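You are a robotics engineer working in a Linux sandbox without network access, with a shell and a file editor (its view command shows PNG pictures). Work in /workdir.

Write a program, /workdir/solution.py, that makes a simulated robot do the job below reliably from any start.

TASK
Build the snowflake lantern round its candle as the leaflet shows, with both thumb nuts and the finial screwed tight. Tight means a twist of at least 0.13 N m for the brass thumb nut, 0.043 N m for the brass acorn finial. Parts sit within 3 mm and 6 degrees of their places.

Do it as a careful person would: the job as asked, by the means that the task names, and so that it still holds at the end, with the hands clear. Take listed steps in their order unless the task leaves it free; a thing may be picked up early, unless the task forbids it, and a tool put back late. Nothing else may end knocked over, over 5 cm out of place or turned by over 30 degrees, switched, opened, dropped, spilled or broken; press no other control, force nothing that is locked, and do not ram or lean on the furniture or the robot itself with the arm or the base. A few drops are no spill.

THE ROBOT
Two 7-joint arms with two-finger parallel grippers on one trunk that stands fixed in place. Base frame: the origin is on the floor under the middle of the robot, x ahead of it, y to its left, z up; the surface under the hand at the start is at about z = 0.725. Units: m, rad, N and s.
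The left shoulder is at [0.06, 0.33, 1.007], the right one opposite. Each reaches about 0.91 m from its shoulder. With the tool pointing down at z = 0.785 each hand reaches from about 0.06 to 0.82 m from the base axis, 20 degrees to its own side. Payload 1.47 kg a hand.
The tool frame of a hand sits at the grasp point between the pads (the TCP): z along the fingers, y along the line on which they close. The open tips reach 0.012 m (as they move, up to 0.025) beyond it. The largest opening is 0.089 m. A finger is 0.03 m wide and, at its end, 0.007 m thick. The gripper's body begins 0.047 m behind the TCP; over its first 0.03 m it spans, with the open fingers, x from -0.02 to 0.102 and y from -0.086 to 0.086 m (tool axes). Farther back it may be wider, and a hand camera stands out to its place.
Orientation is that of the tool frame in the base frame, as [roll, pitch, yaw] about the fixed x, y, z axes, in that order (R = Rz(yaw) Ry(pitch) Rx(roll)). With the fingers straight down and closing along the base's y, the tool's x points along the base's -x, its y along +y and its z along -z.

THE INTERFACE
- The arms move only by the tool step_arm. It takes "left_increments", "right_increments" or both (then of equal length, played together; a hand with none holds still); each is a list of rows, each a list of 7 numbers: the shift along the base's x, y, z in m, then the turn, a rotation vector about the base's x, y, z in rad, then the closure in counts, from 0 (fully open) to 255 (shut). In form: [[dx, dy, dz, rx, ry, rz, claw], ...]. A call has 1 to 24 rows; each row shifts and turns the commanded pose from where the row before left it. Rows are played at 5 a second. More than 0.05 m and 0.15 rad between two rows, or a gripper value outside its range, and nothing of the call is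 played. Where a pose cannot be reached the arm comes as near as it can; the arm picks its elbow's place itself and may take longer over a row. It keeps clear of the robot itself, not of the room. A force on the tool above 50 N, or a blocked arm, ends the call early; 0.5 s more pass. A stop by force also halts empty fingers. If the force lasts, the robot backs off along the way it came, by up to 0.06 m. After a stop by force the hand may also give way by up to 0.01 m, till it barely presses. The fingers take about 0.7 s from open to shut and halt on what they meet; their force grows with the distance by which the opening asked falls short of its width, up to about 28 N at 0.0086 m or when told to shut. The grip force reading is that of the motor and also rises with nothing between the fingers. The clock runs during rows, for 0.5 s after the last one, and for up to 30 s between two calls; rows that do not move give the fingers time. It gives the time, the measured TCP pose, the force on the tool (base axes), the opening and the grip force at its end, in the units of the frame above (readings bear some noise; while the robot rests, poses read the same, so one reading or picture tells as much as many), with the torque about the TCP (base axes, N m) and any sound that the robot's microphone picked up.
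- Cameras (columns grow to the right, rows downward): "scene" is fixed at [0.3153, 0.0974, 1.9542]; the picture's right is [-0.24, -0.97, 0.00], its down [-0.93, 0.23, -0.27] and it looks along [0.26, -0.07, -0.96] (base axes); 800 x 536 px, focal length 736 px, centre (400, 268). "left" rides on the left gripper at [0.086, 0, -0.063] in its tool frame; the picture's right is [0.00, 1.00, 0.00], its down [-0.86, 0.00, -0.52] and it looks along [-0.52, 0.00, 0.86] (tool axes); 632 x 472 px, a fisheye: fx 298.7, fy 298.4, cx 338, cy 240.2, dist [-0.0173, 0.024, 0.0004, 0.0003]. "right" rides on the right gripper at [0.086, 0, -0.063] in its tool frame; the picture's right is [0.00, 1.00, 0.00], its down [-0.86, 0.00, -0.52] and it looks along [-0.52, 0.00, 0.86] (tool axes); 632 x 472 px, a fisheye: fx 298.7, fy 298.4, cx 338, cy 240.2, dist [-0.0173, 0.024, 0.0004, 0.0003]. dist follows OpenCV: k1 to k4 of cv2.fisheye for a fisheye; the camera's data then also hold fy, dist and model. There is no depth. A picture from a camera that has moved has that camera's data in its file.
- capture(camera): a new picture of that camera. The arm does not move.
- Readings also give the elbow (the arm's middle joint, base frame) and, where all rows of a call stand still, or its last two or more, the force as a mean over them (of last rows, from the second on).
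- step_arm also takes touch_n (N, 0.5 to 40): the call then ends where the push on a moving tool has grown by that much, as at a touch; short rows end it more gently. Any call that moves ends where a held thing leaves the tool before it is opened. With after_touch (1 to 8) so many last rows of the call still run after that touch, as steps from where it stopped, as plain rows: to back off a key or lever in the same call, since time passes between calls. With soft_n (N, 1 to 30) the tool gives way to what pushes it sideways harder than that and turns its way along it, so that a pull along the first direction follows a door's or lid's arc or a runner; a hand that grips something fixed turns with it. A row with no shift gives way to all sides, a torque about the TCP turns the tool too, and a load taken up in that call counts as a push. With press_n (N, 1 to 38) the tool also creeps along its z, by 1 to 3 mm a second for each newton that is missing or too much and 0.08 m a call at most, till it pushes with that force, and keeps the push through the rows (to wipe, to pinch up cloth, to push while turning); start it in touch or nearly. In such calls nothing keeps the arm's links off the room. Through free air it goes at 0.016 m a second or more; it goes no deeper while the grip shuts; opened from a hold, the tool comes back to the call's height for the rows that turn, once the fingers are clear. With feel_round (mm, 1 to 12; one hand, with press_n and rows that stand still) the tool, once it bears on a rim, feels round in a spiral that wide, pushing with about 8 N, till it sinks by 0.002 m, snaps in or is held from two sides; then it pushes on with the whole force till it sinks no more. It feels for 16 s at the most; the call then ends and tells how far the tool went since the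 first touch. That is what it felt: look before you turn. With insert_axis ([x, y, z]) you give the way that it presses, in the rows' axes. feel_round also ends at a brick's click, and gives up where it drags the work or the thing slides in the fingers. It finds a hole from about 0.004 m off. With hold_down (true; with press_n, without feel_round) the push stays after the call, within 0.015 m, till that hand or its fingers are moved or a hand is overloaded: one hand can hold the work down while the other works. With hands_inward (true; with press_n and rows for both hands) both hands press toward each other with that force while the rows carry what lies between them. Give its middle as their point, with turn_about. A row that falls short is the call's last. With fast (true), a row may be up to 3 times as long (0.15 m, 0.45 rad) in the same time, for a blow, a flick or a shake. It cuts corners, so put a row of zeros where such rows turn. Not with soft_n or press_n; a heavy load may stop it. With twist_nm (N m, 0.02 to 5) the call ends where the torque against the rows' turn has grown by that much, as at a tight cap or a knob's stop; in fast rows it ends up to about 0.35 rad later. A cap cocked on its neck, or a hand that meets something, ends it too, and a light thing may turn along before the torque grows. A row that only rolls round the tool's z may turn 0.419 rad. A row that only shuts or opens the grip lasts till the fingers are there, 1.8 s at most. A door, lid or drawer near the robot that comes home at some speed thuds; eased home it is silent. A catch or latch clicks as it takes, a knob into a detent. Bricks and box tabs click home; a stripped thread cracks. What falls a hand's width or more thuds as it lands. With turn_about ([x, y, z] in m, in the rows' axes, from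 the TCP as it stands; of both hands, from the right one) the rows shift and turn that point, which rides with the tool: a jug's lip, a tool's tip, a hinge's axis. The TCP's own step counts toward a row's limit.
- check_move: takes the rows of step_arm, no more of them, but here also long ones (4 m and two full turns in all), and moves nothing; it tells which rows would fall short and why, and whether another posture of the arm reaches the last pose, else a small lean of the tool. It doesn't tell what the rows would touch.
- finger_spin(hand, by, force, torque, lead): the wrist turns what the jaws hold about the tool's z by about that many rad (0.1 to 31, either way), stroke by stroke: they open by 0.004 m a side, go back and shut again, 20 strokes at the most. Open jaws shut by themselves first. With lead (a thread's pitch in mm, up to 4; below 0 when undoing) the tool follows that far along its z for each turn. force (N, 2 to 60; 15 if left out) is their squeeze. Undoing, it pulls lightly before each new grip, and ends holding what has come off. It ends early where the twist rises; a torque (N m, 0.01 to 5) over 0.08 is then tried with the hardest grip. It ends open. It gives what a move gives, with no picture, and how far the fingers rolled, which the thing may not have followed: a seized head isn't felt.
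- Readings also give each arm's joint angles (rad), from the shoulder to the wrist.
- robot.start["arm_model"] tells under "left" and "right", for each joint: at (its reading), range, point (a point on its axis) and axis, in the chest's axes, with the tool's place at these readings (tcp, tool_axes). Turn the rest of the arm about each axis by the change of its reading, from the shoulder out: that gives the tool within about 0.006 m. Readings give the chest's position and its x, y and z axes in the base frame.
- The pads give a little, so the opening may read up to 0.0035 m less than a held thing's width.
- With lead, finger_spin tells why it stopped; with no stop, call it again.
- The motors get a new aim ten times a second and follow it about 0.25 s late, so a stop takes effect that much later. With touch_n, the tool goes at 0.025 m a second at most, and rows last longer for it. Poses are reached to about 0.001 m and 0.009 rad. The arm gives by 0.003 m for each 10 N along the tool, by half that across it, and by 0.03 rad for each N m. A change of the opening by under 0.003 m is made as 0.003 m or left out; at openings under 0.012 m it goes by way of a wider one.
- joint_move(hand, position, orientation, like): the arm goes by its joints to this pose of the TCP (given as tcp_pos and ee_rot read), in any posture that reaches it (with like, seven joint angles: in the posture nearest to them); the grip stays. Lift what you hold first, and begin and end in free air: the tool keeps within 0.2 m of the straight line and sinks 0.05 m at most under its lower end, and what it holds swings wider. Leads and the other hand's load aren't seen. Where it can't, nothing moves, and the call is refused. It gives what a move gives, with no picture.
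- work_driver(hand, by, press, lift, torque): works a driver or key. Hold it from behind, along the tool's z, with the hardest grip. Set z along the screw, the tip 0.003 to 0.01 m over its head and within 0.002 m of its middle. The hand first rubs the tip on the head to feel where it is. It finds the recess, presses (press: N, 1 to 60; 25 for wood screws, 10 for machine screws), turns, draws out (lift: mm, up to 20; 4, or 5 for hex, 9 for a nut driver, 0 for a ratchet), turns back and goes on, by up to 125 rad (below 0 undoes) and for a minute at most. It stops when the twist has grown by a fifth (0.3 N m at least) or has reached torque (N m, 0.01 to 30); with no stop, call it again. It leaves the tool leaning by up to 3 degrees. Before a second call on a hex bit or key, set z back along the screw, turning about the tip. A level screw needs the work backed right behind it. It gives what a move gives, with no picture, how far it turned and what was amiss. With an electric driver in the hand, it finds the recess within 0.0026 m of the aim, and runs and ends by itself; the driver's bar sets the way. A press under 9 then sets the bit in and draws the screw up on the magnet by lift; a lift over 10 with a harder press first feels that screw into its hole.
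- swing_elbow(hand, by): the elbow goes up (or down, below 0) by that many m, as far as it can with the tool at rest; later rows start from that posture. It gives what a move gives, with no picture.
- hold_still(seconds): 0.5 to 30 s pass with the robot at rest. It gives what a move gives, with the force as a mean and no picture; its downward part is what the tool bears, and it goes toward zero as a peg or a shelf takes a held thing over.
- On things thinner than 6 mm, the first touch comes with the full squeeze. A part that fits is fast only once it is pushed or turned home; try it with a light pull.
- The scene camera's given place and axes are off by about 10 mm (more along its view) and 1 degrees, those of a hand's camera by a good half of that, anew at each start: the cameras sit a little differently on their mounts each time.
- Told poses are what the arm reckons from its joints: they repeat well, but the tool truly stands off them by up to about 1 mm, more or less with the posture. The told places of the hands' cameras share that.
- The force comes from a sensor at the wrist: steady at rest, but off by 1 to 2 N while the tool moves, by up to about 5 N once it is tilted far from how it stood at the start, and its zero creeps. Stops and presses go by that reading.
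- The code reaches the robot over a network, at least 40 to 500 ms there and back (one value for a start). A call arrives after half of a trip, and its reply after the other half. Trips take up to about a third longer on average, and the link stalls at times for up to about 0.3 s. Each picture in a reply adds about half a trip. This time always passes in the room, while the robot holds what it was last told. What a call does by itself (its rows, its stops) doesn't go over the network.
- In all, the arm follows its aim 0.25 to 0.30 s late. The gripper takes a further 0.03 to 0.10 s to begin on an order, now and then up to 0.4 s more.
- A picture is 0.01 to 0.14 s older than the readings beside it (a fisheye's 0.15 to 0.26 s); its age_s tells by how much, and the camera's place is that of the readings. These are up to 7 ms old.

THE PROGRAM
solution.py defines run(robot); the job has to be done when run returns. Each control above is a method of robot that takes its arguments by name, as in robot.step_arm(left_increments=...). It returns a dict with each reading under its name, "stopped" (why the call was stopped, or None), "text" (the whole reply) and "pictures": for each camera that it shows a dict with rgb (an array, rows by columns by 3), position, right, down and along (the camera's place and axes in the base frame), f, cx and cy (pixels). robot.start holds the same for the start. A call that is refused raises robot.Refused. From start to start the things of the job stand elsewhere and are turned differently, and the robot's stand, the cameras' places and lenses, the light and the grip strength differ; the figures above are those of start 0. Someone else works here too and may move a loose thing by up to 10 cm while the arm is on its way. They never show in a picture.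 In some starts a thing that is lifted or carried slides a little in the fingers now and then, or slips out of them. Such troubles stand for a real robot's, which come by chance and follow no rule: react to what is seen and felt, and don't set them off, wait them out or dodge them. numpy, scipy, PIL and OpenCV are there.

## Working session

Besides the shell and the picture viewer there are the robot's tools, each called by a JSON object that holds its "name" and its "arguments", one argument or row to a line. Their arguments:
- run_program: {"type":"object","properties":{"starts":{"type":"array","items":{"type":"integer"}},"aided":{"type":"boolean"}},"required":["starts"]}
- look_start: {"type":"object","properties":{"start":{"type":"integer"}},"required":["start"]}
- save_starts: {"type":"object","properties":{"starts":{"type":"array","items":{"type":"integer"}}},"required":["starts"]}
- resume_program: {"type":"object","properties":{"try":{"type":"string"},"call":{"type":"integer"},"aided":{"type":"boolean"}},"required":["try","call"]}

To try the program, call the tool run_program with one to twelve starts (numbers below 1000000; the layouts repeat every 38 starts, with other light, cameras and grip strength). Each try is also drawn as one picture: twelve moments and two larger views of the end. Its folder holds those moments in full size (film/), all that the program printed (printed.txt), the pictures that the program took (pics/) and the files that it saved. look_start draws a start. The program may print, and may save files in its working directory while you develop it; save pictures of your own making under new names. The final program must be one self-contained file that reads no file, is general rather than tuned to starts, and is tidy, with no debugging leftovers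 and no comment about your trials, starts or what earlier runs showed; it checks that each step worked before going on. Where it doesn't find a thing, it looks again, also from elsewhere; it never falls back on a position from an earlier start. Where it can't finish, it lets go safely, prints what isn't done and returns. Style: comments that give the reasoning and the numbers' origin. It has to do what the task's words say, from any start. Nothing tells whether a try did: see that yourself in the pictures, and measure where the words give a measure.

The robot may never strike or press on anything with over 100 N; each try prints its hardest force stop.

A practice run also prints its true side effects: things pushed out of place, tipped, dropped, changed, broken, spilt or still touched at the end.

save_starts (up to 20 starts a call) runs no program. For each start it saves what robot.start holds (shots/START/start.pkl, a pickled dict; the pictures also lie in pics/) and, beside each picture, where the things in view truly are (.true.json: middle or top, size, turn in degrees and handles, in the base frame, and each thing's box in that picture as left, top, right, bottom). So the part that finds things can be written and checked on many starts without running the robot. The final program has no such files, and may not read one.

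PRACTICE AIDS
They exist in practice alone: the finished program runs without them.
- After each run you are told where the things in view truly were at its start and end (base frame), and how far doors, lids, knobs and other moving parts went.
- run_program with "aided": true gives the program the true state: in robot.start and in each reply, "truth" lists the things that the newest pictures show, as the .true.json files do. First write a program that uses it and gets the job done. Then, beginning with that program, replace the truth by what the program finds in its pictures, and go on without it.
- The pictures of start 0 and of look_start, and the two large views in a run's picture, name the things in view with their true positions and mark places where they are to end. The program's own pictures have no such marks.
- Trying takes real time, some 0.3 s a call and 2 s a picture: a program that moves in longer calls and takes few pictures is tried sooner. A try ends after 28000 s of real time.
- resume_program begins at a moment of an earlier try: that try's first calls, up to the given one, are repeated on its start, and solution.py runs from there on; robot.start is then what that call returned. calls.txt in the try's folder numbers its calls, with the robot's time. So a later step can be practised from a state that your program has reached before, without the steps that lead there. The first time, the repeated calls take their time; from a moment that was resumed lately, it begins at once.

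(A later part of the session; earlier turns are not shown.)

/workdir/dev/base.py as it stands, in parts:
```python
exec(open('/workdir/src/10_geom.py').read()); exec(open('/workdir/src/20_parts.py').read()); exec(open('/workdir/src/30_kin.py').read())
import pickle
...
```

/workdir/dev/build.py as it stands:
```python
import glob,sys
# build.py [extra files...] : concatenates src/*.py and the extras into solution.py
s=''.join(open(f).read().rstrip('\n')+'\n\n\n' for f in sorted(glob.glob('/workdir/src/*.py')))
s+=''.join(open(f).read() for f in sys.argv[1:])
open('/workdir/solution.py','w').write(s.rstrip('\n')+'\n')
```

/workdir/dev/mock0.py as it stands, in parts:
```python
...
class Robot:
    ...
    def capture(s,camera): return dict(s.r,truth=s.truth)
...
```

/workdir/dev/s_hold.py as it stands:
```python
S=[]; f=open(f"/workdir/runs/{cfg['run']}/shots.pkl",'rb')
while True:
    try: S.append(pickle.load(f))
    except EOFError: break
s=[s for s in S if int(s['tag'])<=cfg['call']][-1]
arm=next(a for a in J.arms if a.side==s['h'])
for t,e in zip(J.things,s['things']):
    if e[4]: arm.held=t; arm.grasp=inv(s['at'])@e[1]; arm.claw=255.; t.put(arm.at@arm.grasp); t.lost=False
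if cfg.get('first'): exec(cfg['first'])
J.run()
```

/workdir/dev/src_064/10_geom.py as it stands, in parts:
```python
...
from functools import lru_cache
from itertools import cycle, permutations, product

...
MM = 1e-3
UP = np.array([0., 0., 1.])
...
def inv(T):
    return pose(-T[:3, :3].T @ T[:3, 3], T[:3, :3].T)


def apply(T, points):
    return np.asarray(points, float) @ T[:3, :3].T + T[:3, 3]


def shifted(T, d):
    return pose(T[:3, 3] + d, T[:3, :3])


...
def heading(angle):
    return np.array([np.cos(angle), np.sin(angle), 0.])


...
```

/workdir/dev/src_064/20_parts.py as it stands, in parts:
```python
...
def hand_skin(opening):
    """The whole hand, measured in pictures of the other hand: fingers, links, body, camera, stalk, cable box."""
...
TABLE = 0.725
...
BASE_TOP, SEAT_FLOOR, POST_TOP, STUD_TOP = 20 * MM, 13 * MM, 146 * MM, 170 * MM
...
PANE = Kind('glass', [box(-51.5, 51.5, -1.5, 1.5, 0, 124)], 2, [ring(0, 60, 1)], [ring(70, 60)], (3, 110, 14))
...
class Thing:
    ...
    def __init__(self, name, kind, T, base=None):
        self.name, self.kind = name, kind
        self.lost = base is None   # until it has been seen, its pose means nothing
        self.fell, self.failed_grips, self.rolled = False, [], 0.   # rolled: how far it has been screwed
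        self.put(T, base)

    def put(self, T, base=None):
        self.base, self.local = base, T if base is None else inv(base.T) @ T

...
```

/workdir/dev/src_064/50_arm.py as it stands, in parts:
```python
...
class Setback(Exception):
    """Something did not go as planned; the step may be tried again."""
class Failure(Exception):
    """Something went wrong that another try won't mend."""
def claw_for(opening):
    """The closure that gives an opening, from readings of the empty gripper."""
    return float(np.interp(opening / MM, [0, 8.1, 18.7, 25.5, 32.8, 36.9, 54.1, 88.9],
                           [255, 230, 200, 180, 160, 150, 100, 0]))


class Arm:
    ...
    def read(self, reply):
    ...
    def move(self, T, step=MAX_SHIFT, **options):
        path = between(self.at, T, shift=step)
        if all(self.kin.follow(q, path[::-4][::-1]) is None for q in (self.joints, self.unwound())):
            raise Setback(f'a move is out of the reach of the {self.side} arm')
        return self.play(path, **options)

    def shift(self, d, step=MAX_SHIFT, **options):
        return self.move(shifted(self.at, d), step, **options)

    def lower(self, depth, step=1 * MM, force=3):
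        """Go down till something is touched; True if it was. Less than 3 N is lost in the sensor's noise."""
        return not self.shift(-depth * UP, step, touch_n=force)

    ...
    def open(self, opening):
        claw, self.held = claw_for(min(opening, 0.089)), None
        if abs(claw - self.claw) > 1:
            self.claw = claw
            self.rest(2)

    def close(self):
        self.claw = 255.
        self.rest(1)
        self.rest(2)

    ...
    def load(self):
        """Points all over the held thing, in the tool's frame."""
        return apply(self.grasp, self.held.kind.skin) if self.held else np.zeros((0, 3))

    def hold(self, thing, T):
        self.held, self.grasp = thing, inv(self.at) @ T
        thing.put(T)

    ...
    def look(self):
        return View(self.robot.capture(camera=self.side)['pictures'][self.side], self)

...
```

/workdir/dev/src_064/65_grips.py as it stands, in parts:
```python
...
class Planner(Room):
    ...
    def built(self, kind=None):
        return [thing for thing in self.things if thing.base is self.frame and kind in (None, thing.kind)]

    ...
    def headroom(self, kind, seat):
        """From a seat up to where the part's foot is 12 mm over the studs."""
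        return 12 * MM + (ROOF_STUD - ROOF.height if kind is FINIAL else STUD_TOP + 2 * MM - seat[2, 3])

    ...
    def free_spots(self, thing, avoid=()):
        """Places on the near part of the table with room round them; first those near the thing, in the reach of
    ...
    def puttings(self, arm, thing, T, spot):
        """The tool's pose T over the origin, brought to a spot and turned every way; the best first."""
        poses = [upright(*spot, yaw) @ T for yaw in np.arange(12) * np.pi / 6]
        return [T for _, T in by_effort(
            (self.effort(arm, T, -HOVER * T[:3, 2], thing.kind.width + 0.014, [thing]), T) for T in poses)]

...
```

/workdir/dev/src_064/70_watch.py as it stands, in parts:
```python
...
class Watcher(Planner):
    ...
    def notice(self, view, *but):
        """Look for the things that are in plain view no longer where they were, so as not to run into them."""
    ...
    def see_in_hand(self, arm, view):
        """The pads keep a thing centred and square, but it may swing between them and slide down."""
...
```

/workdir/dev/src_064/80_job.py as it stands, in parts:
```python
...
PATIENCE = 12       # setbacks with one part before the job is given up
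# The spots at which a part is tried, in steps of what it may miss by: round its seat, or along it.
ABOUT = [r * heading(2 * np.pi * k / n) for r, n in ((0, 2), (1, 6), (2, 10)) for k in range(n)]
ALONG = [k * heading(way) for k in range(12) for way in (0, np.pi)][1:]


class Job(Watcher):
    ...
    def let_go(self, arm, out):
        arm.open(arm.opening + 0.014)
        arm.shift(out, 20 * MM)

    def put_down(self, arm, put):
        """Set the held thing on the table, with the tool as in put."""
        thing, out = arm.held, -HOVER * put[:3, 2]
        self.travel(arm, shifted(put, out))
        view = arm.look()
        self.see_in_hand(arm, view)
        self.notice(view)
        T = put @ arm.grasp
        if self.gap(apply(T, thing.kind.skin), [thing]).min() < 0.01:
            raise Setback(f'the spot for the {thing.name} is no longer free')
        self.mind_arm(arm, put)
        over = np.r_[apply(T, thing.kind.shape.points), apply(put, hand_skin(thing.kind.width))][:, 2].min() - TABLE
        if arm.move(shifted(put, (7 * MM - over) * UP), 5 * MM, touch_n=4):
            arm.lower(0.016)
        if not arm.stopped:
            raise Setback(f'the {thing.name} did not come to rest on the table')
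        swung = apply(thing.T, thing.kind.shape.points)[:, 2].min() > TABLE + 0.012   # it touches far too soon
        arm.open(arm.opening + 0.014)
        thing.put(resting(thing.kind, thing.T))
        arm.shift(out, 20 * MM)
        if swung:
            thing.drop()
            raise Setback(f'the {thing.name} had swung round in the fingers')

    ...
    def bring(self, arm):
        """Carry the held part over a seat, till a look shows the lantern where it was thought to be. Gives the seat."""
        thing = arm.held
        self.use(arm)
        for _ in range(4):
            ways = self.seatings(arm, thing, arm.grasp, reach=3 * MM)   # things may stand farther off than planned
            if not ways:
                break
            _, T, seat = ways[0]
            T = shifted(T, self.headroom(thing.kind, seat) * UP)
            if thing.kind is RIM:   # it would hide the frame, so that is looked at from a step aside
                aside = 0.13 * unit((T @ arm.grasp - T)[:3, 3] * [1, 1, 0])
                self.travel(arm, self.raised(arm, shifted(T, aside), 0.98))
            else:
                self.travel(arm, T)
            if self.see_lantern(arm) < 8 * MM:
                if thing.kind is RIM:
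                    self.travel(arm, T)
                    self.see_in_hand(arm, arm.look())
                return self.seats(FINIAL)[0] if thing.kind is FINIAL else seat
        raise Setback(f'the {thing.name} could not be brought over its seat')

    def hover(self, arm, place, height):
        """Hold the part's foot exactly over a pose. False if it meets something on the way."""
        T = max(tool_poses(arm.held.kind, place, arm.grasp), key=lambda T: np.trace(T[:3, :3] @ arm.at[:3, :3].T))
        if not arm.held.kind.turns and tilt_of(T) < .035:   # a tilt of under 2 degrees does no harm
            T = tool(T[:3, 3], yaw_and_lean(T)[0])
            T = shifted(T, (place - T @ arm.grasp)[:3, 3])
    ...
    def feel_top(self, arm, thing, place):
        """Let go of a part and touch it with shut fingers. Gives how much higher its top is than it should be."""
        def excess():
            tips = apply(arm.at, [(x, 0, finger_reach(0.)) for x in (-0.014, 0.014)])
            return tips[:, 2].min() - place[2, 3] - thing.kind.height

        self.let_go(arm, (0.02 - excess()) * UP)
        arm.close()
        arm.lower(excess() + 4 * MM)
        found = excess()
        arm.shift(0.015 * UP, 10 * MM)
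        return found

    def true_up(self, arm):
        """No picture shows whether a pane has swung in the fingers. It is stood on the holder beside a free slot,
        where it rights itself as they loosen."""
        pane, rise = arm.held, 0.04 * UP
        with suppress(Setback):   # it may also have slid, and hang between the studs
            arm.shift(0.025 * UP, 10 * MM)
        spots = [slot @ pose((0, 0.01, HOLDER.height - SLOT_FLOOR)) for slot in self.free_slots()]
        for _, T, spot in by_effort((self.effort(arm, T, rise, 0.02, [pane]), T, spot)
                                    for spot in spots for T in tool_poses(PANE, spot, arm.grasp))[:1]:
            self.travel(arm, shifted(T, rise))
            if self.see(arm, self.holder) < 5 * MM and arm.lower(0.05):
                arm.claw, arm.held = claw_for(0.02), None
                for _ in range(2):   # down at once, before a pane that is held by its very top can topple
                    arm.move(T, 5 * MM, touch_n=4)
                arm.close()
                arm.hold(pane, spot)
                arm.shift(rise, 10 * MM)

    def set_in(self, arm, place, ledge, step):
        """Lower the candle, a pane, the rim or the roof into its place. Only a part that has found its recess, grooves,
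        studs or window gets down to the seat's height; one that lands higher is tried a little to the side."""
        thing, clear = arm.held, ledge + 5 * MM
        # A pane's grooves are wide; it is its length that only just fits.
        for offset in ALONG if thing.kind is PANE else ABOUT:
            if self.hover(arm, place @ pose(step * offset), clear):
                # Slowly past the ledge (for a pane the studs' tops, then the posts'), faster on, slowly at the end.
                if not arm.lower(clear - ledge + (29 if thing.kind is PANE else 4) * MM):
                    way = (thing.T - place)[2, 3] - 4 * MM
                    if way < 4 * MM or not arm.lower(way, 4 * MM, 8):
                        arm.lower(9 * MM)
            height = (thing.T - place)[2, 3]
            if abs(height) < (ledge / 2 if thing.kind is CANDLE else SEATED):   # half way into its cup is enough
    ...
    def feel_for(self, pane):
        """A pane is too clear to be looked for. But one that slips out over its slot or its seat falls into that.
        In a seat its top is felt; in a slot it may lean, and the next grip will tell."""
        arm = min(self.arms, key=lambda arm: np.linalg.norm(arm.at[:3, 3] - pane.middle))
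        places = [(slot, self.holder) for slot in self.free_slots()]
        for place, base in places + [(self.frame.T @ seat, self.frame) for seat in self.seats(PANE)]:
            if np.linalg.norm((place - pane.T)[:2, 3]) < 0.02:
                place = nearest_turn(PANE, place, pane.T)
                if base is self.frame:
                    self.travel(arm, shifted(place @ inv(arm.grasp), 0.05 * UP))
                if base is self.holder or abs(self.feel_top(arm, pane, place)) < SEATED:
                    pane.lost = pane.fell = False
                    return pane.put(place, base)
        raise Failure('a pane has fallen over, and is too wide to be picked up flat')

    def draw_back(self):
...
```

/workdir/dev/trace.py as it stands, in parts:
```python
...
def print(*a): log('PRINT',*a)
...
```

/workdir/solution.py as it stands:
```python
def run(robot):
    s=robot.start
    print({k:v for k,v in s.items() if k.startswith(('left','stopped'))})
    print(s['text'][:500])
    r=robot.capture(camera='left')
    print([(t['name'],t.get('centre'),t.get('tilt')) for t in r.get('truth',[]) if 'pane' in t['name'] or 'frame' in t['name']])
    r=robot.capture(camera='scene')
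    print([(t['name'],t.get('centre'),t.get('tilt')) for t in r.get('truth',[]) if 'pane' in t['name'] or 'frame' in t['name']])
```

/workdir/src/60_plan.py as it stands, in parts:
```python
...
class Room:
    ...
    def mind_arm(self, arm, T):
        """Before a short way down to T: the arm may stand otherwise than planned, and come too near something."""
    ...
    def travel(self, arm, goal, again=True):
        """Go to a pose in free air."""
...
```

```bash
cd /workdir; python - <<'E'
p='src/80_job.py'; s=open(p).read()
s=s.replace("""        self.let_go(arm, (0.02 - excess()) * UP)
""","""        self.let_go(arm, max(0, 0.02 - excess()) * UP)
""")
s=s.replace("""                if base is self.frame:
                    self.travel(arm, shifted(place @ inv(arm.grasp), 0.05 * UP))
""","""                if base is self.frame:   # from high up, since it may have jammed at the top of its grooves
                    self.travel(arm, shifted(place @ inv(arm.grasp), self.headroom(PANE, inv(base.T) @ place) * UP))
""")
s=s.replace("""        raise Failure('a pane has fallen over, and is too wide to be picked up flat')
""","""        raise Failure('a pane has fallen over or jammed, and cannot be picked up so')
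""")
s=s.replace("""            self.see_in_hand(arm, arm.look())
        if thing.kind is PANE:
            self.true_up(arm)
""","""            self.see_in_hand(arm, arm.look())
            # A pane that keeps landing on a stud has swung, and each touch on its corner swings it further.
            if thing.kind is PANE and height > POST_TOP - BASE_TOP + 8 * MM:
                thing.stubbed += 1
                if thing.stubbed == 4:
                    break
        if thing.kind is PANE:
            self.true_up(arm)
""")
open(p,'w').write(s)
p='src/20_parts.py'; s=open(p).read()
s=s.replace("""        self.fell, self.failed_grips, self.rolled = False, [], 0.   # rolled: how far it has been screwed
""","""        self.fell, self.failed_grips = False, []
        self.rolled, self.stubbed = 0., 0   # how far it has been screwed, and how often it has landed on a stud
""")
open(p,'w').write(s)
E
cat > dev/s_hold1.py <<'E'
class Two(Exception): pass
bi=J.build_in
def build_in(t):
    if len(J.built(PANE))>=1: raise Stop
    bi(t)
J.build_in=build_in
exec(open('/workdir/dev/s_hold.py').read())
E
echo "dict(run='065_start309',call=115,script='s_hold1.py')" > dev/res.txt; python dev/build.py dev/trace.py dev/resume.py
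```

```text
(no output)
```

{"name": "resume_program", "arguments": {
  "try": "064_start309",
  "call": 113,
  "aided": true
}}

```text
start 309: the program ran to its end; ended at 256 s after 21 calls; force stops 0; side effects: none; picture: runs/067_start309/film.png
truly, at the start (base frame, m): red lantern frame middle [0.4, -0.135, 0.81], turned 15.0 degrees; cream church candle middle [0.588, -0.139, 0.772], turned 9.0 degrees; snowflake pane middle [0.582, 0.098, 0.793], turned -83.0 degrees; snowflake pane middle [0.629, 0.104, 0.793], turned -83.0 degrees; snowflake pane middle [0.673, 0.109, 0.793], turned -83.0 degrees; snowflake pane middle [0.72, 0.115, 0.793], turned -83.0 degrees; red top rim middle [0.639, -0.37, 0.731], turned 11.0 degrees; green lantern roof middle [0.806, 0.345, 0.761], turned 90.0 degrees; brass thumb nut middle [0.648, -0.007, 0.732], turned 149.0 degrees; brass thumb nut middle [0.563, -0.075, 0.732], turned -125.0 degrees; brass acorn finial middle [0.701, 0.312, 0.737], turned -62.0 degrees; pane holder middle [0.651, 0.106, 0.739], turned -83.0 degrees
truly, at the end (base frame, m): red lantern frame middle [0.4, -0.135, 0.81], turned 15.0 degrees; cream church candle middle [0.4, -0.134, 0.785], turned -115.0 degrees; snowflake pane middle [0.582, 0.098, 0.793], turned -83.0 degrees; snowflake pane middle [0.629, 0.104, 0.793], turned -83.0 degrees; snowflake pane middle [0.673, 0.109, 0.793], turned -83.0 degrees; snowflake pane middle [0.454, -0.12, 0.807], turned 105.0 degrees; red top rim middle [0.639, -0.37, 0.731], turned 11.0 degrees; green lantern roof middle [0.806, 0.345, 0.761], turned 90.0 degrees; brass thumb nut middle [0.648, -0.007, 0.732], turned 149.0 degrees; brass thumb nut middle [0.563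, -0.075, 0.732], turned -125.0 degrees; brass acorn finial middle [0.701, 0.312, 0.737], turned -62.0 degrees; pane holder middle [0.651, 0.107, 0.739], turned -83.0 degrees
```

```bash
cd /workdir; cut -c1-200 runs/067_start309/log.txt
```

```text
   0.0 c115  draw_back
   0.0 c115  build_in pane
   0.0 c115   bring left
   0.0 c115    park right
 216.5 c116    swing_elbow {'hand': 'left', 'by': 0.03363549910276031}
 220.0 c119    look 0 left <0.4530 -0.1193 1.0294 y-75.0 t0.3>
 220.0 c119    = see_in_hand None grasp [-0.1, 0.0, 120.7] tilt 0.3  ttilt 1 err [0.8, 0.1, 22.7] yaw -0.0 
 220.0 c119    = see 0.0017 frame <0.4004 -0.1344 0.7250 y15.3 t0.0> ttilt 0 err [0.4, 0.6, -12.0] yaw 0.3 
 220.0 c119   = bring <0.0560 -0.0000 0.0200 y-90.0 t0.0>  
 220.0 c119   set_in left <0.4544 -0.1196 0.7450 y-74.7 t0.0> 0.1500 0.0010
 227.4 c125    = hover True <0.4553 -0.1205 1.0206 y-74.9 t0.3> 
 236.1 c127    = lower False (0.0340)<0.4548 -0.1202 0.9858 y-74.9 t0.3>[ 0.1 -0.1 -1.2] foot 0.8651 
 243.0 c129     STOP in row 4 (left hand): the force on the tool changed by as much [0.4551, -0.1203, 0.888] [-0.1, 0.2, 0.0] [-0.03, 0.03, 0.02] {}
 243.0 c129    = lower True (0.1161,0.0040,8)<0.4551 -0.1203 0.8880 y-74.9 t0.3>[-0.1  0.2  0. ] foot 0.7673 
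 243.0 c129    feel_top left pane <0.4544 -0.1196 0.7450 y-74.7 t0.0>
 243.0 c129     let_go left [0.    0.    0.026]
 253.3 c134      STOP in row 24 (left hand): the force on the tool changed by as muc [0.4552, -0.1202, 0.8932] [0.1, -0.1, 0.5] [0.02, 0.01, 0.0] {}
 253.3 c134     = lower True (0.0240)<0.4552 -0.1202 0.8932 y-74.9 t0.3>[ 0.1 -0.1  0.5] 
 254.6 c135    = feel_top -0.0008  
 256.1 c136  END
```

```bash
cd /workdir; cat > dev/s_hold1.py <<'E'
bi=J.build_in
def build_in(t):
    if len(J.built(PANE))>=1: raise Stop
    bi(t)
J.build_in=build_in
se=J.seats
J.seats=lambda k:[s for s in se(k) if k is not PANE or s[1,3]<-.03]
exec(open('/workdir/dev/s_hold.py').read())
E
sed -i 's/^        if cfg.get(.script.): exec(open(\(.*\)).read(),{\*\*globals(),\(.*\))$/&/' dev/resume.py; echo "dict(run='065_start309',call=115,script='s_hold1.py')" > dev/res.txt
```

```text
(no output)
```

{"name": "resume_program", "arguments": {
  "try": "064_start309",
  "call": 113,
  "aided": true
}}

```text
start 309: the program ran to its end; ended at 254 s after 21 calls; force stops 0; side effects: none; picture: runs/068_start309/film.png
truly, at the start (base frame, m): red lantern frame middle [0.4, -0.135, 0.81], turned 15.0 degrees; cream church candle middle [0.588, -0.139, 0.772], turned 9.0 degrees; snowflake pane middle [0.582, 0.098, 0.793], turned -83.0 degrees; snowflake pane middle [0.629, 0.104, 0.793], turned -83.0 degrees; snowflake pane middle [0.673, 0.109, 0.793], turned -83.0 degrees; snowflake pane middle [0.72, 0.115, 0.793], turned -83.0 degrees; red top rim middle [0.639, -0.37, 0.731], turned 11.0 degrees; green lantern roof middle [0.806, 0.345, 0.761], turned 90.0 degrees; brass thumb nut middle [0.648, -0.007, 0.732], turned 149.0 degrees; brass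 thumb nut middle [0.563, -0.075, 0.732], turned -125.0 degrees; brass acorn finial middle [0.701, 0.312, 0.737], turned -62.0 degrees; pane holder middle [0.651, 0.106, 0.739], turned -83.0 degrees
truly, at the end (base frame, m): red lantern frame middle [0.4, -0.135, 0.81], turned 15.0 degrees; cream church candle middle [0.4, -0.134, 0.785], turned -115.0 degrees; snowflake pane middle [0.582, 0.098, 0.793], turned -83.0 degrees; snowflake pane middle [0.629, 0.104, 0.793], turned -83.0 degrees; snowflake pane middle [0.673, 0.109, 0.793], turned -83.0 degrees; snowflake pane middle [0.415, -0.188, 0.807], turned -165.0 degrees; red top rim middle [0.639, -0.37, 0.731], turned 11.0 degrees; green lantern roof middle [0.806, 0.345, 0.761], turned 90.0 degrees; brass thumb nut middle [0.648, -0.007, 0.732], turned 149.0 degrees; brass thumb nut middle [0.563, -0.075, 0.732], turned -125.0 degrees; brass acorn finial middle [0.701, 0.312, 0.737], turned -62.0 degrees; pane holder middle [0.651, 0.107, 0.739], turned -83.0 degrees
```

```bash
cd /workdir; cut -c1-170 runs/068_start309/log.txt | grep -v "STOP\|look"
```

```text
   0.0 c115  draw_back
   0.0 c115  build_in pane
   0.0 c115   bring left
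   0.0 c115    park right
 216.5 c116    swing_elbow {'hand': 'left', 'by': 0.0337128621667091}
 217.8 c119    = see_in_hand None grasp [-0.1, 0.0, 120.7] tilt 0.0  ttilt 1 err [-0.1, 1.1, 22.3] yaw -0.1 
 217.8 c119    = see 0.0016 frame <0.4002 -0.1346 0.7250 y15.2 t0.0> ttilt 0 err [0.2, 0.4, -12.0] yaw 0.2 
 217.8 c119   = bring <-0.0000 -0.0560 0.0200 y180.0 t0.0>  
 217.8 c119   set_in left <0.4148 -0.1886 0.7450 y-164.8 t0.0> 0.1500 0.0010
 225.2 c125    = hover True <0.4152 -0.1879 1.0204 y15.4 t0.1> 
 233.8 c127    = lower False (0.0340)<0.4157 -0.1885 0.9860 y15.4 t0.1>[ 0.  -0.2 -1. ] foot 0.8653 
 240.8 c129    = lower True (0.1163,0.0040,8)<0.4158 -0.1892 0.8881 y15.4 t0.1>[ 0.1 -0.1  0. ] foot 0.7674 
 240.8 c129    feel_top left pane <0.4148 -0.1886 0.7450 y-164.8 t0.0>
 240.8 c129     let_go left [0.     0.     0.0258]
 251.1 c134     = lower True (0.0235)<0.4157 -0.1885 0.8931 y15.4 t0.1>[0.3 0.2 0.4] 
 252.4 c135    = feel_top -0.0008  
 253.9 c136  END
```

```bash
cd /workdir; python - <<'E'
import json,numpy as np
for n in (138,145,154,159,167,172,181,191,200,209,216,226,235,241):
    j=json.load(open(f'runs/064_start309/pics/{n}_left.json')); print(n,np.round(j['position'],4),np.round(j['along'],3))
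E
cat > dev/probe.py <<'E'
def run(robot):
    s=robot.start
    print({k:v for k,v in s.items() if k in('left_tcp_pos','left_ee_rot','left_opening','left_ft_force','stopped')})
    r=robot.capture(camera='left')
    print([(t['name'],t.get('centre'),t.get('tilt'),t.get('yaw')) for t in r.get('truth',[]) if ('pane' in t['name'] or 'frame' in t['name']) and t['centre'][0]<.5])
E
cp dev/probe.py solution.py
```

```text
138 [ 0.4985 -0.1648  1.0926] [-0.501 -0.136 -0.855]
145 [ 0.4985 -0.1663  1.0842] [-0.502 -0.133 -0.855]
154 [ 0.4971 -0.1659  1.0834] [-0.501 -0.136 -0.854]
159 [ 0.5002 -0.1661  1.0835] [-0.502 -0.132 -0.854]
167 [ 0.4961 -0.1675  1.0841] [-0.503 -0.132 -0.854]
172 [ 0.5001 -0.1661  1.0842] [-0.502 -0.132 -0.854]
181 [ 0.4966 -0.1674  1.0835] [-0.508 -0.131 -0.851]
191 [ 0.5007 -0.1653  1.0838] [-0.501 -0.138 -0.854]
200 [ 0.4961 -0.1686  1.0839] [-0.507 -0.128 -0.852]
209 [ 0.5018 -0.1643  1.0838] [-0.501 -0.136 -0.854]
216 [ 0.4963 -0.1666  1.0826] [-0.512 -0.138 -0.848]
226 [ 0.5035 -0.1646  1.0842] [-0.499 -0.134 -0.856]
235 [ 0.4933 -0.168   1.0832] [-0.505 -0.136 -0.852]
241 [ 0.504  -0.1645  1.0835] [-0.506 -0.135 -0.852]
```

{"name": "resume_program", "arguments": {
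  "try": "064_start309",
  "call": 117,
  "aided": true
}}

```text
start 309: the program ran to its end; ended at 222 s after 1 calls; force stops 0; side effects: lantern pane3 is still touched; picture: runs/069_start309/film.png
truly, at the start (base frame, m): red lantern frame middle [0.4, -0.135, 0.81], turned 15.0 degrees; cream church candle middle [0.588, -0.139, 0.772], turned 9.0 degrees; snowflake pane middle [0.582, 0.098, 0.793], turned -83.0 degrees; snowflake pane middle [0.629, 0.104, 0.793], turned -83.0 degrees; snowflake pane middle [0.673, 0.109, 0.793], turned -83.0 degrees; snowflake pane middle [0.72, 0.115, 0.793], turned -83.0 degrees; red top rim middle [0.639, -0.37, 0.731], turned 11.0 degrees; green lantern roof middle [0.806, 0.345, 0.761], turned 90.0 degrees; brass thumb nut middle [0.648, -0.007, 0.732], turned 149.0 degrees; brass thumb nut middle [0.563, -0.075, 0.732], turned -125.0 degrees; brass acorn finial middle [0.701, 0.312, 0.737], turned -62.0 degrees; pane holder middle [0.651, 0.106, 0.739], turned -83.0 degrees
truly, at the end (base frame, m): red lantern frame middle [0.4, -0.135, 0.81], turned 15.0 degrees; cream church candle middle [0.4, -0.134, 0.785], turned -115.0 degrees; snowflake pane middle [0.582, 0.098, 0.793], turned -83.0 degrees; snowflake pane middle [0.629, 0.104, 0.793], turned -83.0 degrees; snowflake pane middle [0.673, 0.109, 0.793], turned -83.0 degrees; snowflake pane middle [0.415, -0.191, 0.933], turned -165.0 degrees; red top rim middle [0.639, -0.37, 0.731], turned 11.0 degrees; green lantern roof middle [0.806, 0.345, 0.761], turned 90.0 degrees; brass thumb nut middle [0.648, -0.007, 0.732], turned 149.0 degrees; brass thumb nut middle [0.563, -0.075, 0.732], turned -125.0 degrees; brass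 acorn finial middle [0.701, 0.312, 0.737], turned -62.0 degrees
{'stopped': "stopped in row 12 (left hand): the force on the tool changed by as much as was asked; the commanded pose now lies on the row's line, as far along as the tool got", 'left_tcp_pos': [0.415, -0.1895, 1.0136], 'left_ee_rot': [3.14, 0.002, 0.262], 'left_ft_force': [0.2, -0.2, 0.3], 'left_opening': 0.0027}
[('red lantern frame', [0.4, -0.135, 0.81], 0, 15.0), ('snowflake pane', [0.415, -0.191, 0.933], 1, -165.0)]
```

```bash
cd /workdir; cat > dev/s_hold1.py <<'E'
bi=J.build_in
def build_in(t):
    if len(J.built(PANE))>=1: raise Stop
    bi(t)
J.build_in=build_in
se=J.seats
J.seats=lambda k:[s for s in se(k) if k is not PANE or s[1,3]<-.03]
si=J.set_in; cnt=[0]
def set_in(arm,place,*a):
    cnt[0]+=1
    return si(arm,shifted(place,np.array([.0004,-.0016,0])*(cnt[0]==1)),*a)
J.set_in=set_in
exec(open('/workdir/dev/s_hold.py').read())
E
python dev/build.py dev/trace.py dev/resume.py
```

```text
(no output)
```

{"name": "resume_program", "arguments": {
  "try": "064_start309",
  "call": 113,
  "aided": true
}}

```text
start 309: the program ran to its end; ended at 266 s after 40 calls; force stops 0; side effects: none; picture: runs/070_start309/film.png
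truly, at the start (base frame, m): red lantern frame middle [0.4, -0.135, 0.81], turned 15.0 degrees; cream church candle middle [0.588, -0.139, 0.772], turned 9.0 degrees; snowflake pane middle [0.582, 0.098, 0.793], turned -83.0 degrees; snowflake pane middle [0.629, 0.104, 0.793], turned -83.0 degrees; snowflake pane middle [0.673, 0.109, 0.793], turned -83.0 degrees; snowflake pane middle [0.72, 0.115, 0.793], turned -83.0 degrees; red top rim middle [0.639, -0.37, 0.731], turned 11.0 degrees; green lantern roof middle [0.806, 0.345, 0.761], turned 90.0 degrees; brass thumb nut middle [0.648, -0.007, 0.732], turned 149.0 degrees; brass thumb nut middle [0.563, -0.075, 0.732], turned -125.0 degrees; brass acorn finial middle [0.701, 0.312, 0.737], turned -62.0 degrees; pane holder middle [0.651, 0.106, 0.739], turned -83.0 degrees
truly, at the end (base frame, m): red lantern frame middle [0.4, -0.135, 0.81], turned 15.0 degrees; cream church candle middle [0.4, -0.134, 0.785], turned -115.0 degrees; snowflake pane middle [0.582, 0.098, 0.793], turned -83.0 degrees; snowflake pane middle [0.629, 0.104, 0.793], turned -83.0 degrees; snowflake pane middle [0.673, 0.109, 0.793], turned -83.0 degrees; snowflake pane middle [0.67, -0.062, 0.734], turned -46.0 degrees; red top rim middle [0.639, -0.37, 0.731], turned 11.0 degrees; green lantern roof middle [0.806, 0.345, 0.761], turned 90.0 degrees; brass thumb nut middle [0.647, -0.007, 0.732], turned 149.0 degrees; brass thumb nut middle [0.563, -0.075, 0.732], turned -125.0 degrees; brass acorn finial middle [0.701, 0.312, 0.737], turned -62.0 degrees
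```

```bash
cd /workdir; cut -c1-170 runs/070_start309/log.txt | grep -v "STOP\|look"
```

```text
   0.0 c115  draw_back
   0.0 c115  build_in pane
   0.0 c115   bring left
   0.0 c115    park right
 216.5 c116    swing_elbow {'hand': 'left', 'by': 0.0337128621667091}
 217.8 c119    = see_in_hand None grasp [-0.1, 0.0, 120.7] tilt 0.1  ttilt 1 err [-0.6, 1.2, 22.4] yaw 0.0 
 217.8 c119    = see 0.0007 frame <0.3994 -0.1344 0.7250 y15.2 t0.0> ttilt 0 err [-0.6, 0.6, -12.0] yaw 0.2 
 217.8 c119   = bring <-0.0000 -0.0560 0.0200 y180.0 t0.0>  
 217.8 c119   set_in left <0.4145 -0.1900 0.7450 y-164.8 t0.0> 0.1500 0.0010
 225.2 c125    = hover True <0.4148 -0.1899 1.0199 y15.0 t0.1> 
 227.8 c126    = lower True (0.0340)<0.4150 -0.1900 1.0139 y15.0 t0.1>[ 0.2 -0.1  0.1] foot 0.8932 
 229.1 c128    = see_in_hand None grasp [-0.1, 0.0, 120.7] tilt 0.1  ttilt 1 err [-0.3, 1.1, 22.5] yaw 0.0 
 232.7 c131    = hover True <0.4125 -0.1903 1.0210 y15.5 t0.5> 
 235.6 c132    = lower True (0.0340)<0.4129 -0.1903 1.0142 y15.5 t0.4>[ 0.3 -0.2  0.3] foot 0.8935 
 236.9 c134    = see_in_hand None grasp [-0.1, 0.0, 120.7] tilt 0.5  ttilt 1 err [0.1, 0.8, 22.6] yaw 0.5 
 242.7 c139    = hover True <0.4162 -0.1896 1.0208 y15.0 t0.1> 
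 245.6 c140    = lower True (0.0340)<0.4160 -0.1900 1.0140 y15.0 t0.0>[ 0.2 -0.1  0.1] foot 0.8933 
 246.9 c142    = see_in_hand None grasp [-0.1, 0.0, 120.7] tilt 0.1  ttilt 1 err [0.1, 0.8, 22.3] yaw 0.0 
 251.5 c146    = hover True <0.4127 -0.1900 1.0209 y15.5 t0.2> 
 254.3 c147    = lower True (0.0340)<0.4114 -0.1908 1.0136 y15.5 t0.6>[ 0.3 -0.2  0.2] foot 0.8929 
 255.6 c149    = see_in_hand None grasp [-0.1, 0.0, 120.7] tilt 0.6  ttilt 2 err [-0.1, 2.1, 22.0] yaw 0.5 
 255.6 c149    true_up left
 257.4 c150  PRINT Setback: the pane does not go into its seat
 257.4 c150  draw_back
 257.4 c150  put_back left
 257.4 c150   park right
 259.9 c152  PRINT Setback: the pane slipped out of the fingers
 259.9 c152  draw_back
 261.1 c153  PRINT Not done: a pane has fallen over or jammed, and cannot be picked up so
 261.1 c153  wind_up
 261.1 c153   draw_back
 261.1 c153   draw_back
 261.1 c153   draw_back
 261.1 c153   draw_back
 261.1 c153   draw_back
 261.1 c153   draw_back
 261.1 c153   park left
 265.6 c155   park right
 265.6 c155   PRINT Not built in: pane, pane, pane, pane, rim, nut, other nut, roof, finial
 265.6 c155  END
```

```bash
cd /workdir; python - <<'E'
p='src/80_job.py'; s=open(p).read()
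old=s[s.index('    def true_up'):s.index('    def set_in')]
new='''    def true_up(self, arm):
        """No picture shows whether a pane has slid or swung in the fingers. It is stood on the table near by, where it
        rights itself as they loosen, and is taken anew."""
        pane, rise = arm.held, 0.04 * UP
        with suppress(Setback):   # its foot may hang between the studs
            arm.shift(0.025 * UP, 10 * MM)
        puts = (T for spot in self.free_spots(pane) for T in self.puttings(arm, pane, inv(arm.grasp), spot))
        for T in islice(puts, 1):
            self.travel(arm, shifted(T, rise))
            self.check_spot(arm, T)
            if arm.lower(0.05):
                arm.claw, arm.held = claw_for(0.02), None
                for _ in range(2):   # down at once, before a pane that is held by its very top can topple
                    arm.move(T, 5 * MM, touch_n=4)
                arm.close()
                arm.hold(pane, T @ arm.grasp)
                arm.shift(rise, 10 * MM)

'''
s=s.replace(old,new)
old=s[s.index('    def put_down'):s.index('        self.mind_arm(arm, put)')]
new='''    def check_spot(self, arm, put):
        """Look before the held thing is set down: it may have slid, and something may have been moved to its spot."""
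        thing, view = arm.held, arm.look()
        self.see_in_hand(arm, view)
        self.notice(view)
        if self.gap(apply(put @ arm.grasp, thing.kind.skin), [thing]).min() < 0.01:
            raise Setback(f'the spot for the {thing.name} is no longer free')

    def put_down(self, arm, put):
        """Set the held thing on the table, with the tool as in put."""
        thing, out = arm.held, -HOVER * put[:3, 2]
        self.travel(arm, shifted(put, out))
        self.check_spot(arm, put)
'''
s=s.replace(old,new)
s=s.replace("""        over = np.r_[apply(T, thing.kind.shape.points), apply(put, hand_skin(thing.kind.width))][:, 2].min() - TABLE
""","""        points = np.r_[apply(arm.grasp, thing.kind.shape.points), hand_skin(thing.kind.width)]
        over = apply(put, points)[:, 2].min() - TABLE
""")
s=s.replace("""# The spots at which a part is tried, in steps of what it may miss by: round its seat, or along it.
ABOUT = [r * heading(2 * np.pi * k / n) for r, n in ((0, 2), (1, 6), (2, 10)) for k in range(n)]
ALONG = [k * heading(way) for k in range(12) for way in (0, np.pi)][1:]
""","""# The spots at which a part is tried, in steps of what it may miss by: round its seat, or along it. A pane has 2 mm
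# of play across its grooves, and misses them that way only where it has slid; it is its length that only just fits.
ABOUT = [r * heading(2 * np.pi * k / n) for r, n in ((0, 2), (1, 6), (2, 10)) for k in range(n)]
ALONG = [k * heading(way) for k in range(12) for way in (0, np.pi)][1:]
ALONG[5:5] = 2 * heading(np.pi / 2), -2 * heading(np.pi / 2)
""")
s=s.replace("""        # A pane's grooves are wide; it is its length that only just fits.
""","")
s=s.replace("""            # A pane that keeps landing on a stud has swung, and each touch on its corner swings it further.
            if thing.kind is PANE and height > POST_TOP - BASE_TOP + 8 * MM:
                thing.stubbed += 1
                if thing.stubbed == 4:
""","""            # A pane that keeps landing well over the posts has slid or swung, and each touch swings it further.
            if thing.kind is PANE and height > POST_TOP - BASE_TOP + 8 * MM:
                thing.stubbed += 1
                if thing.stubbed == 7:
""")
open(p,'w').write(s)
p='src/20_parts.py'; s=open(p).read()
s=s.replace("how often it has landed on a stud","how often it has landed too high")
open(p,'w').write(s)
p='src/10_geom.py'; s=open(p).read()
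s=s.replace("import cycle, permutations","import cycle, islice, permutations")
open(p,'w').write(s)
E
sed -i 's/np.array(\[.0004,-.0016,0\])/np.array([.001,-.004,0])/' dev/s_hold1.py
python dev/build.py dev/trace.py dev/resume.py
```

```text
(no output)
```

{"name": "resume_program", "arguments": {
  "try": "064_start309",
  "call": 113,
  "aided": true
}}

```text
start 309: the program ran to its end; ended at 307 s after 63 calls; force stops 0; side effects: none; picture: runs/071_start309/film.png
truly, at the start (base frame, m): red lantern frame middle [0.4, -0.135, 0.81], turned 15.0 degrees; cream church candle middle [0.588, -0.139, 0.772], turned 9.0 degrees; snowflake pane middle [0.582, 0.098, 0.793], turned -83.0 degrees; snowflake pane middle [0.629, 0.104, 0.793], turned -83.0 degrees; snowflake pane middle [0.673, 0.109, 0.793], turned -83.0 degrees; snowflake pane middle [0.72, 0.115, 0.793], turned -83.0 degrees; red top rim middle [0.639, -0.37, 0.731], turned 11.0 degrees; green lantern roof middle [0.806, 0.345, 0.761], turned 90.0 degrees; brass thumb nut middle [0.648, -0.007, 0.732], turned 149.0 degrees; brass thumb nut middle [0.563, -0.075, 0.732], turned -125.0 degrees; brass acorn finial middle [0.701, 0.312, 0.737], turned -62.0 degrees; pane holder middle [0.651, 0.106, 0.739], turned -83.0 degrees
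truly, at the end (base frame, m): red lantern frame middle [0.4, -0.135, 0.81], turned 15.0 degrees; cream church candle middle [0.4, -0.134, 0.785], turned -115.0 degrees; snowflake pane middle [0.582, 0.098, 0.793], turned -83.0 degrees; snowflake pane middle [0.629, 0.104, 0.793], turned -83.0 degrees; snowflake pane middle [0.673, 0.109, 0.793], turned -83.0 degrees; snowflake pane middle [0.414, -0.189, 0.807], turned -165.0 degrees; red top rim middle [0.639, -0.37, 0.731], turned 11.0 degrees; green lantern roof middle [0.806, 0.345, 0.761], turned 90.0 degrees; brass thumb nut middle [0.648, -0.007, 0.732], turned 149.0 degrees; brass thumb nut middle [0.563, -0.075, 0.732], turned -125.0 degrees; brass acorn finial middle [0.701, 0.312, 0.737], turned -62.0 degrees; pane holder middle [0.651, 0.107, 0.739], turned -83.0 degrees
```

```bash
cd /workdir; cut -c1-170 runs/071_start309/log.txt | grep -v "STOP\|look\|hover"
```

```text
   0.0 c115  draw_back
   0.0 c115  build_in pane
   0.0 c115   bring left
   0.0 c115    park right
 216.5 c116    swing_elbow {'hand': 'left', 'by': 0.0337128621667091}
 217.8 c119    = see_in_hand None grasp [-0.1, 0.0, 120.7] tilt 0.1  ttilt 1 err [-1.0, 0.9, 22.4] yaw 0.5 
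 217.8 c119    = see 0.0009 frame <0.3993 -0.1347 0.7250 y15.2 t0.0> ttilt 0 err [-0.7, 0.3, -12.0] yaw 0.2 
 217.8 c119   = bring <-0.0000 -0.0560 0.0200 y180.0 t0.0>  
 217.8 c119   set_in left <0.4149 -0.1927 0.7450 y-164.8 t0.0> 0.1500 0.0010
 225.8 c124    = lower True (0.0340)<0.4149 -0.1929 1.0145 y15.0 t0.4>[ 0.5 -0.1  0.5] foot 0.8938 
 227.1 c126    = see_in_hand None grasp [-0.1, 0.0, 120.7] tilt 0.5  ttilt 1 err [-0.4, 1.2, 22.4] yaw -0.0 
 235.8 c132    = lower True (0.0340)<0.4141 -0.1927 1.0140 y15.0 t0.1>[ 0.3 -0.2  0.2] foot 0.8933 
 237.1 c134    = see_in_hand None grasp [-0.1, 0.0, 120.7] tilt 0.1  ttilt 1 err [-0.0, 1.5, 22.6] yaw 0.0 
 245.8 c140    = lower True (0.0340)<0.4165 -0.1931 1.0142 y15.5 t0.1>[ 0.1 -0.1  0.3] foot 0.8935 
 247.1 c142    = see_in_hand None grasp [-0.1, 0.0, 120.7] tilt 0.1  ttilt 1 err [0.2, 1.1, 22.6] yaw 0.5 
 252.3 c145    = lower True (0.0340)<0.4134 -0.1932 1.0140 y15.0 t0.1>[0.4 0.  0.3] foot 0.8933 
 253.6 c147    = see_in_hand None grasp [-0.1, 0.0, 120.7] tilt 0.1  ttilt 1 err [0.3, 0.9, 22.4] yaw 0.0 
 260.0 c151    = lower True (0.0340)<0.4168 -0.1926 1.0140 y15.3 t0.1>[ 0.3 -0.1  0.2] foot 0.8933 
 261.3 c153    = see_in_hand None grasp [-0.1, 0.0, 120.7] tilt 0.2  ttilt 1 err [-0.2, 0.5, 22.6] yaw 0.3 
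 270.1 c159    = lower True (0.0340)<0.4155 -0.1949 1.0140 y15.3 t0.2>[ 0.3 -0.1  0.2] foot 0.8933 
 271.4 c161    = see_in_hand None grasp [-0.1, 0.0, 120.7] tilt 0.3  ttilt 0 err [-0.0, 0.7, 21.4] yaw 0.3 
 287.0 c169    = lower False (0.0340)<0.4155 -0.1909 0.9863 y15.3 t0.3>[ 0.5  0.  -1. ] foot 0.8656 
 294.1 c171    = lower True (0.1166,0.0040,8)<0.4151 -0.1907 0.8881 y15.2 t0.2>[-0.2  2.8  1.1] foot 0.7674 
 294.1 c171    feel_top left pane <0.4149 -0.1927 0.7450 y-164.8 t0.0>
 294.1 c171     let_go left [0.     0.     0.0258]
 304.6 c176     = lower True (0.0242)<0.4153 -0.1915 0.8931 y15.2 t0.2>[0.1 0.  0.5] 
 305.8 c177    = feel_top -0.0008  
 307.3 c178  END
```

```bash
cd /workdir; sed -i 's/np.array(\[.001,-.004,0\])/np.array([.0018,-.007,0])/' dev/s_hold1.py; grep -n -B200 -m1 "true_up" runs/052_start187/log.txt | grep -E "build_in|= bring|set_in|look" | head -12 | cut -c1-150
```

```text
85- 275.0 c135  build_in pane
89- 281.7 c140     look 21 left <0.7078 0.1382 0.9203 y-108.3 t0.2>
91- 283.6 c142     look 22 left <0.7088 0.1392 0.8896 y-108.8 t0.2>
96- 296.6 c150    look 23 left <0.5559 -0.0435 1.0290 y-52.8 t0.4>
99- 296.6 c150   = bring <0.0560 -0.0000 0.0200 y-90.0 t0.0>  
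100- 296.6 c150   set_in left <0.5561 -0.0428 0.7450 y-52.1 t0.0> 0.1500 0.0010
104- 314.7 c160    look 24 left <0.5553 -0.0426 1.0210 y-52.0 t0.1>
109- 331.3 c169    look 25 left <0.5568 -0.0429 1.0209 y-52.5 t0.5>
121- 369.1 c185  build_in pane
124- 374.2 c189     look 26 left <0.6627 0.1541 0.9202 y-108.6 t0.1>
126- 376.2 c191     look 27 left <0.6630 0.1556 0.8902 y-108.6 t0.1>
131- 394.3 c203    look 28 left <0.4787 -0.0328 1.0294 y-142.2 t0.4>
```

{"name": "resume_program", "arguments": {
  "try": "064_start309",
  "call": 113,
  "aided": true
}}

```text
start 309: the program ran to its end; ended at 285 s after 44 calls; force stops 0; side effects: none; picture: runs/072_start309/film.png
truly, at the start (base frame, m): red lantern frame middle [0.4, -0.135, 0.81], turned 15.0 degrees; cream church candle middle [0.588, -0.139, 0.772], turned 9.0 degrees; snowflake pane middle [0.582, 0.098, 0.793], turned -83.0 degrees; snowflake pane middle [0.629, 0.104, 0.793], turned -83.0 degrees; snowflake pane middle [0.673, 0.109, 0.793], turned -83.0 degrees; snowflake pane middle [0.72, 0.115, 0.793], turned -83.0 degrees; red top rim middle [0.639, -0.37, 0.731], turned 11.0 degrees; green lantern roof middle [0.806, 0.345, 0.761], turned 90.0 degrees; brass thumb nut middle [0.648, -0.007, 0.732], turned 149.0 degrees; brass thumb nut middle [0.563, -0.075, 0.732], turned -125.0 degrees; brass acorn finial middle [0.701, 0.312, 0.737], turned -62.0 degrees; pane holder middle [0.651, 0.106, 0.739], turned -83.0 degrees
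truly, at the end (base frame, m): red lantern frame middle [0.4, -0.134, 0.81], turned 15.0 degrees; cream church candle middle [0.4, -0.134, 0.785], turned -115.0 degrees; snowflake pane middle [0.582, 0.098, 0.793], turned -83.0 degrees; snowflake pane middle [0.629, 0.104, 0.793], turned -83.0 degrees; snowflake pane middle [0.673, 0.109, 0.793], turned -83.0 degrees; snowflake pane middle [0.417, -0.201, 0.807], turned -165.0 degrees; red top rim middle [0.639, -0.37, 0.731], turned 11.0 degrees; green lantern roof middle [0.806, 0.345, 0.761], turned 90.0 degrees; brass thumb nut middle [0.648, -0.007, 0.732], turned 149.0 degrees; brass thumb nut middle [0.563, -0.075, 0.732], turned -125.0 degrees; brass acorn finial middle [0.701, 0.312, 0.737], turned -62.0 degrees; pane holder middle [0.651, 0.107, 0.739], turned -83.0 degrees
```

```bash
cd /workdir; cut -c1-170 runs/072_start309/log.txt | grep -v "STOP\|hover" | tail -32
```

```text
   0.0 c115  draw_back
   0.0 c115  build_in pane
   0.0 c115   bring left
   0.0 c115    park right
 216.5 c116    swing_elbow {'hand': 'left', 'by': 0.0337128621667091}
 217.8 c119    look 0 left <0.4135 -0.1882 1.0294 y15.0 t0.1>
 217.8 c119    = see_in_hand None grasp [-0.1, 0.0, 120.7] tilt 0.1  ttilt 1 err [-0.7, 0.7, 22.7] yaw 0.0 
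 217.8 c119    = see 0.0010 frame <0.3995 -0.1348 0.7250 y15.2 t0.0> ttilt 0 err [-0.5, 0.2, -12.0] yaw 0.2 
 217.8 c119   = bring <-0.0000 -0.0560 0.0200 y180.0 t0.0>  
 217.8 c119   set_in left <0.4159 -0.1958 0.7450 y-164.8 t0.0> 0.1500 0.0010
 226.9 c125    = lower True (0.0340)<0.4164 -0.1957 1.0138 y15.5 t0.1>[0.1 0.1 0.3] foot 0.8931 
 228.2 c127    look 1 left <0.4164 -0.1956 1.0204 y15.5 t0.1>
 228.2 c127    = see_in_hand None grasp [-0.1, 0.0, 120.7] tilt 0.1  ttilt 1 err [0.2, 1.4, 21.7] yaw 0.5 
 232.4 c129    = lower True (0.0340)<0.4151 -0.1960 1.0140 y15.2 t0.1>[ 0.5 -0.1  0.3] foot 0.8933 
 233.7 c131    look 2 left <0.4152 -0.1960 1.0205 y15.2 t0.2>
 233.7 c131    = see_in_hand None grasp [-0.1, 0.0, 120.7] tilt 0.2  ttilt 1 err [0.3, 0.9, 21.8] yaw 0.2 
 237.9 c133    = lower True (0.0340)<0.4170 -0.1956 1.0139 y15.2 t0.1>[ 0.3 -0.1  0.2] foot 0.8932 
 239.2 c135    look 3 left <0.4167 -0.1957 1.0208 y15.2 t0.2>
 239.2 c135    = see_in_hand None grasp [-0.1, 0.0, 120.7] tilt 0.2  ttilt 1 err [-0.2, 0.3, 22.1] yaw 0.2 
 247.7 c141    = lower True (0.0340)<0.4153 -0.1968 1.0142 y15.2 t0.3>[ 0.  -0.1 -0.1] foot 0.8935 
 249.0 c143    look 4 left <0.4155 -0.1959 1.0206 y15.2 t0.4>
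 249.0 c143    = see_in_hand None grasp [-0.1, 0.0, 120.7] tilt 0.4  ttilt 0 err [0.0, 0.2, 21.9] yaw 0.2 
 253.1 c145    = lower True (0.0340)<0.4177 -0.1957 1.0141 y15.2 t0.1>[0.4 0.  0.2] foot 0.8934 
 254.3 c147    look 5 left <0.4178 -0.1954 1.0202 y15.2 t0.2>
 254.3 c147    = see_in_hand None grasp [-0.1, 0.0, 120.7] tilt 0.2  ttilt 1 err [-0.2, 0.6, 21.5] yaw 0.2 
 264.4 c150    = lower False (0.0340)<0.4169 -0.1979 0.9860 y15.2 t0.2>[ 0.2  0.1 -1. ] foot 0.8653 
 271.5 c152    = lower True (0.1163,0.0040,8)<0.4171 -0.1985 0.8880 y15.2 t0.6>[ 1.7 -3.   0.1] foot 0.7673 
 271.5 c152    feel_top left pane <0.4159 -0.1958 0.7450 y-164.8 t0.0>
 271.5 c152     let_go left [0.     0.     0.0259]
 281.9 c157     = lower True (0.0233)<0.4169 -0.1982 0.8931 y15.2 t0.2>[0.3 0.1 0.7] 
 283.2 c158    = feel_top -0.0008  
 284.8 c159  END
```

```bash
cd /workdir; sed -i 's/np.array(\[.0018,-.007,0\])/np.array([.006,.0016,0])/' dev/s_hold1.py; grep -n -B400 -m1 "true_up" runs/052_start187/log.txt | grep -E "build_in|= bring" | tail -3 | cut -c1-150
```

```text
134- 394.3 c203   = bring <0.0000 0.0560 0.0200 y0.0 t0.0>  
146- 441.7 c225  build_in pane
161- 487.8 c250   = bring <-0.0000 -0.0560 0.0200 y180.0 t0.0>  
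```

{"name": "resume_program", "arguments": {
  "try": "064_start309",
  "call": 113,
  "aided": true
}}

```text
start 309: the program ran to its end; ended at 329 s after 77 calls; force stops 0; side effects: none; picture: runs/073_start309/film.png
truly, at the start (base frame, m): red lantern frame middle [0.4, -0.135, 0.81], turned 15.0 degrees; cream church candle middle [0.588, -0.139, 0.772], turned 9.0 degrees; snowflake pane middle [0.582, 0.098, 0.793], turned -83.0 degrees; snowflake pane middle [0.629, 0.104, 0.793], turned -83.0 degrees; snowflake pane middle [0.673, 0.109, 0.793], turned -83.0 degrees; snowflake pane middle [0.72, 0.115, 0.793], turned -83.0 degrees; red top rim middle [0.639, -0.37, 0.731], turned 11.0 degrees; green lantern roof middle [0.806, 0.345, 0.761], turned 90.0 degrees; brass thumb nut middle [0.648, -0.007, 0.732], turned 149.0 degrees; brass thumb nut middle [0.563, -0.075, 0.732], turned -125.0 degrees; brass acorn finial middle [0.701, 0.312, 0.737], turned -62.0 degrees; pane holder middle [0.651, 0.106, 0.739], turned -83.0 degrees
truly, at the end (base frame, m): red lantern frame middle [0.4, -0.135, 0.81], turned 15.0 degrees; cream church candle middle [0.4, -0.134, 0.785], turned -115.0 degrees; snowflake pane middle [0.582, 0.098, 0.793], turned -83.0 degrees; snowflake pane middle [0.629, 0.104, 0.793], turned -83.0 degrees; snowflake pane middle [0.673, 0.109, 0.793], turned -83.0 degrees; snowflake pane middle [0.415, -0.189, 0.807], turned -164.0 degrees; red top rim middle [0.639, -0.37, 0.731], turned 11.0 degrees; green lantern roof middle [0.806, 0.345, 0.761], turned 90.0 degrees; brass thumb nut middle [0.648, -0.007, 0.732], turned 149.0 degrees; brass thumb nut middle [0.563, -0.075, 0.732], turned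 -125.0 degrees; brass acorn finial middle [0.701, 0.312, 0.737], turned -62.0 degrees; pane holder middle [0.651, 0.107, 0.739], turned -83.0 degrees
```

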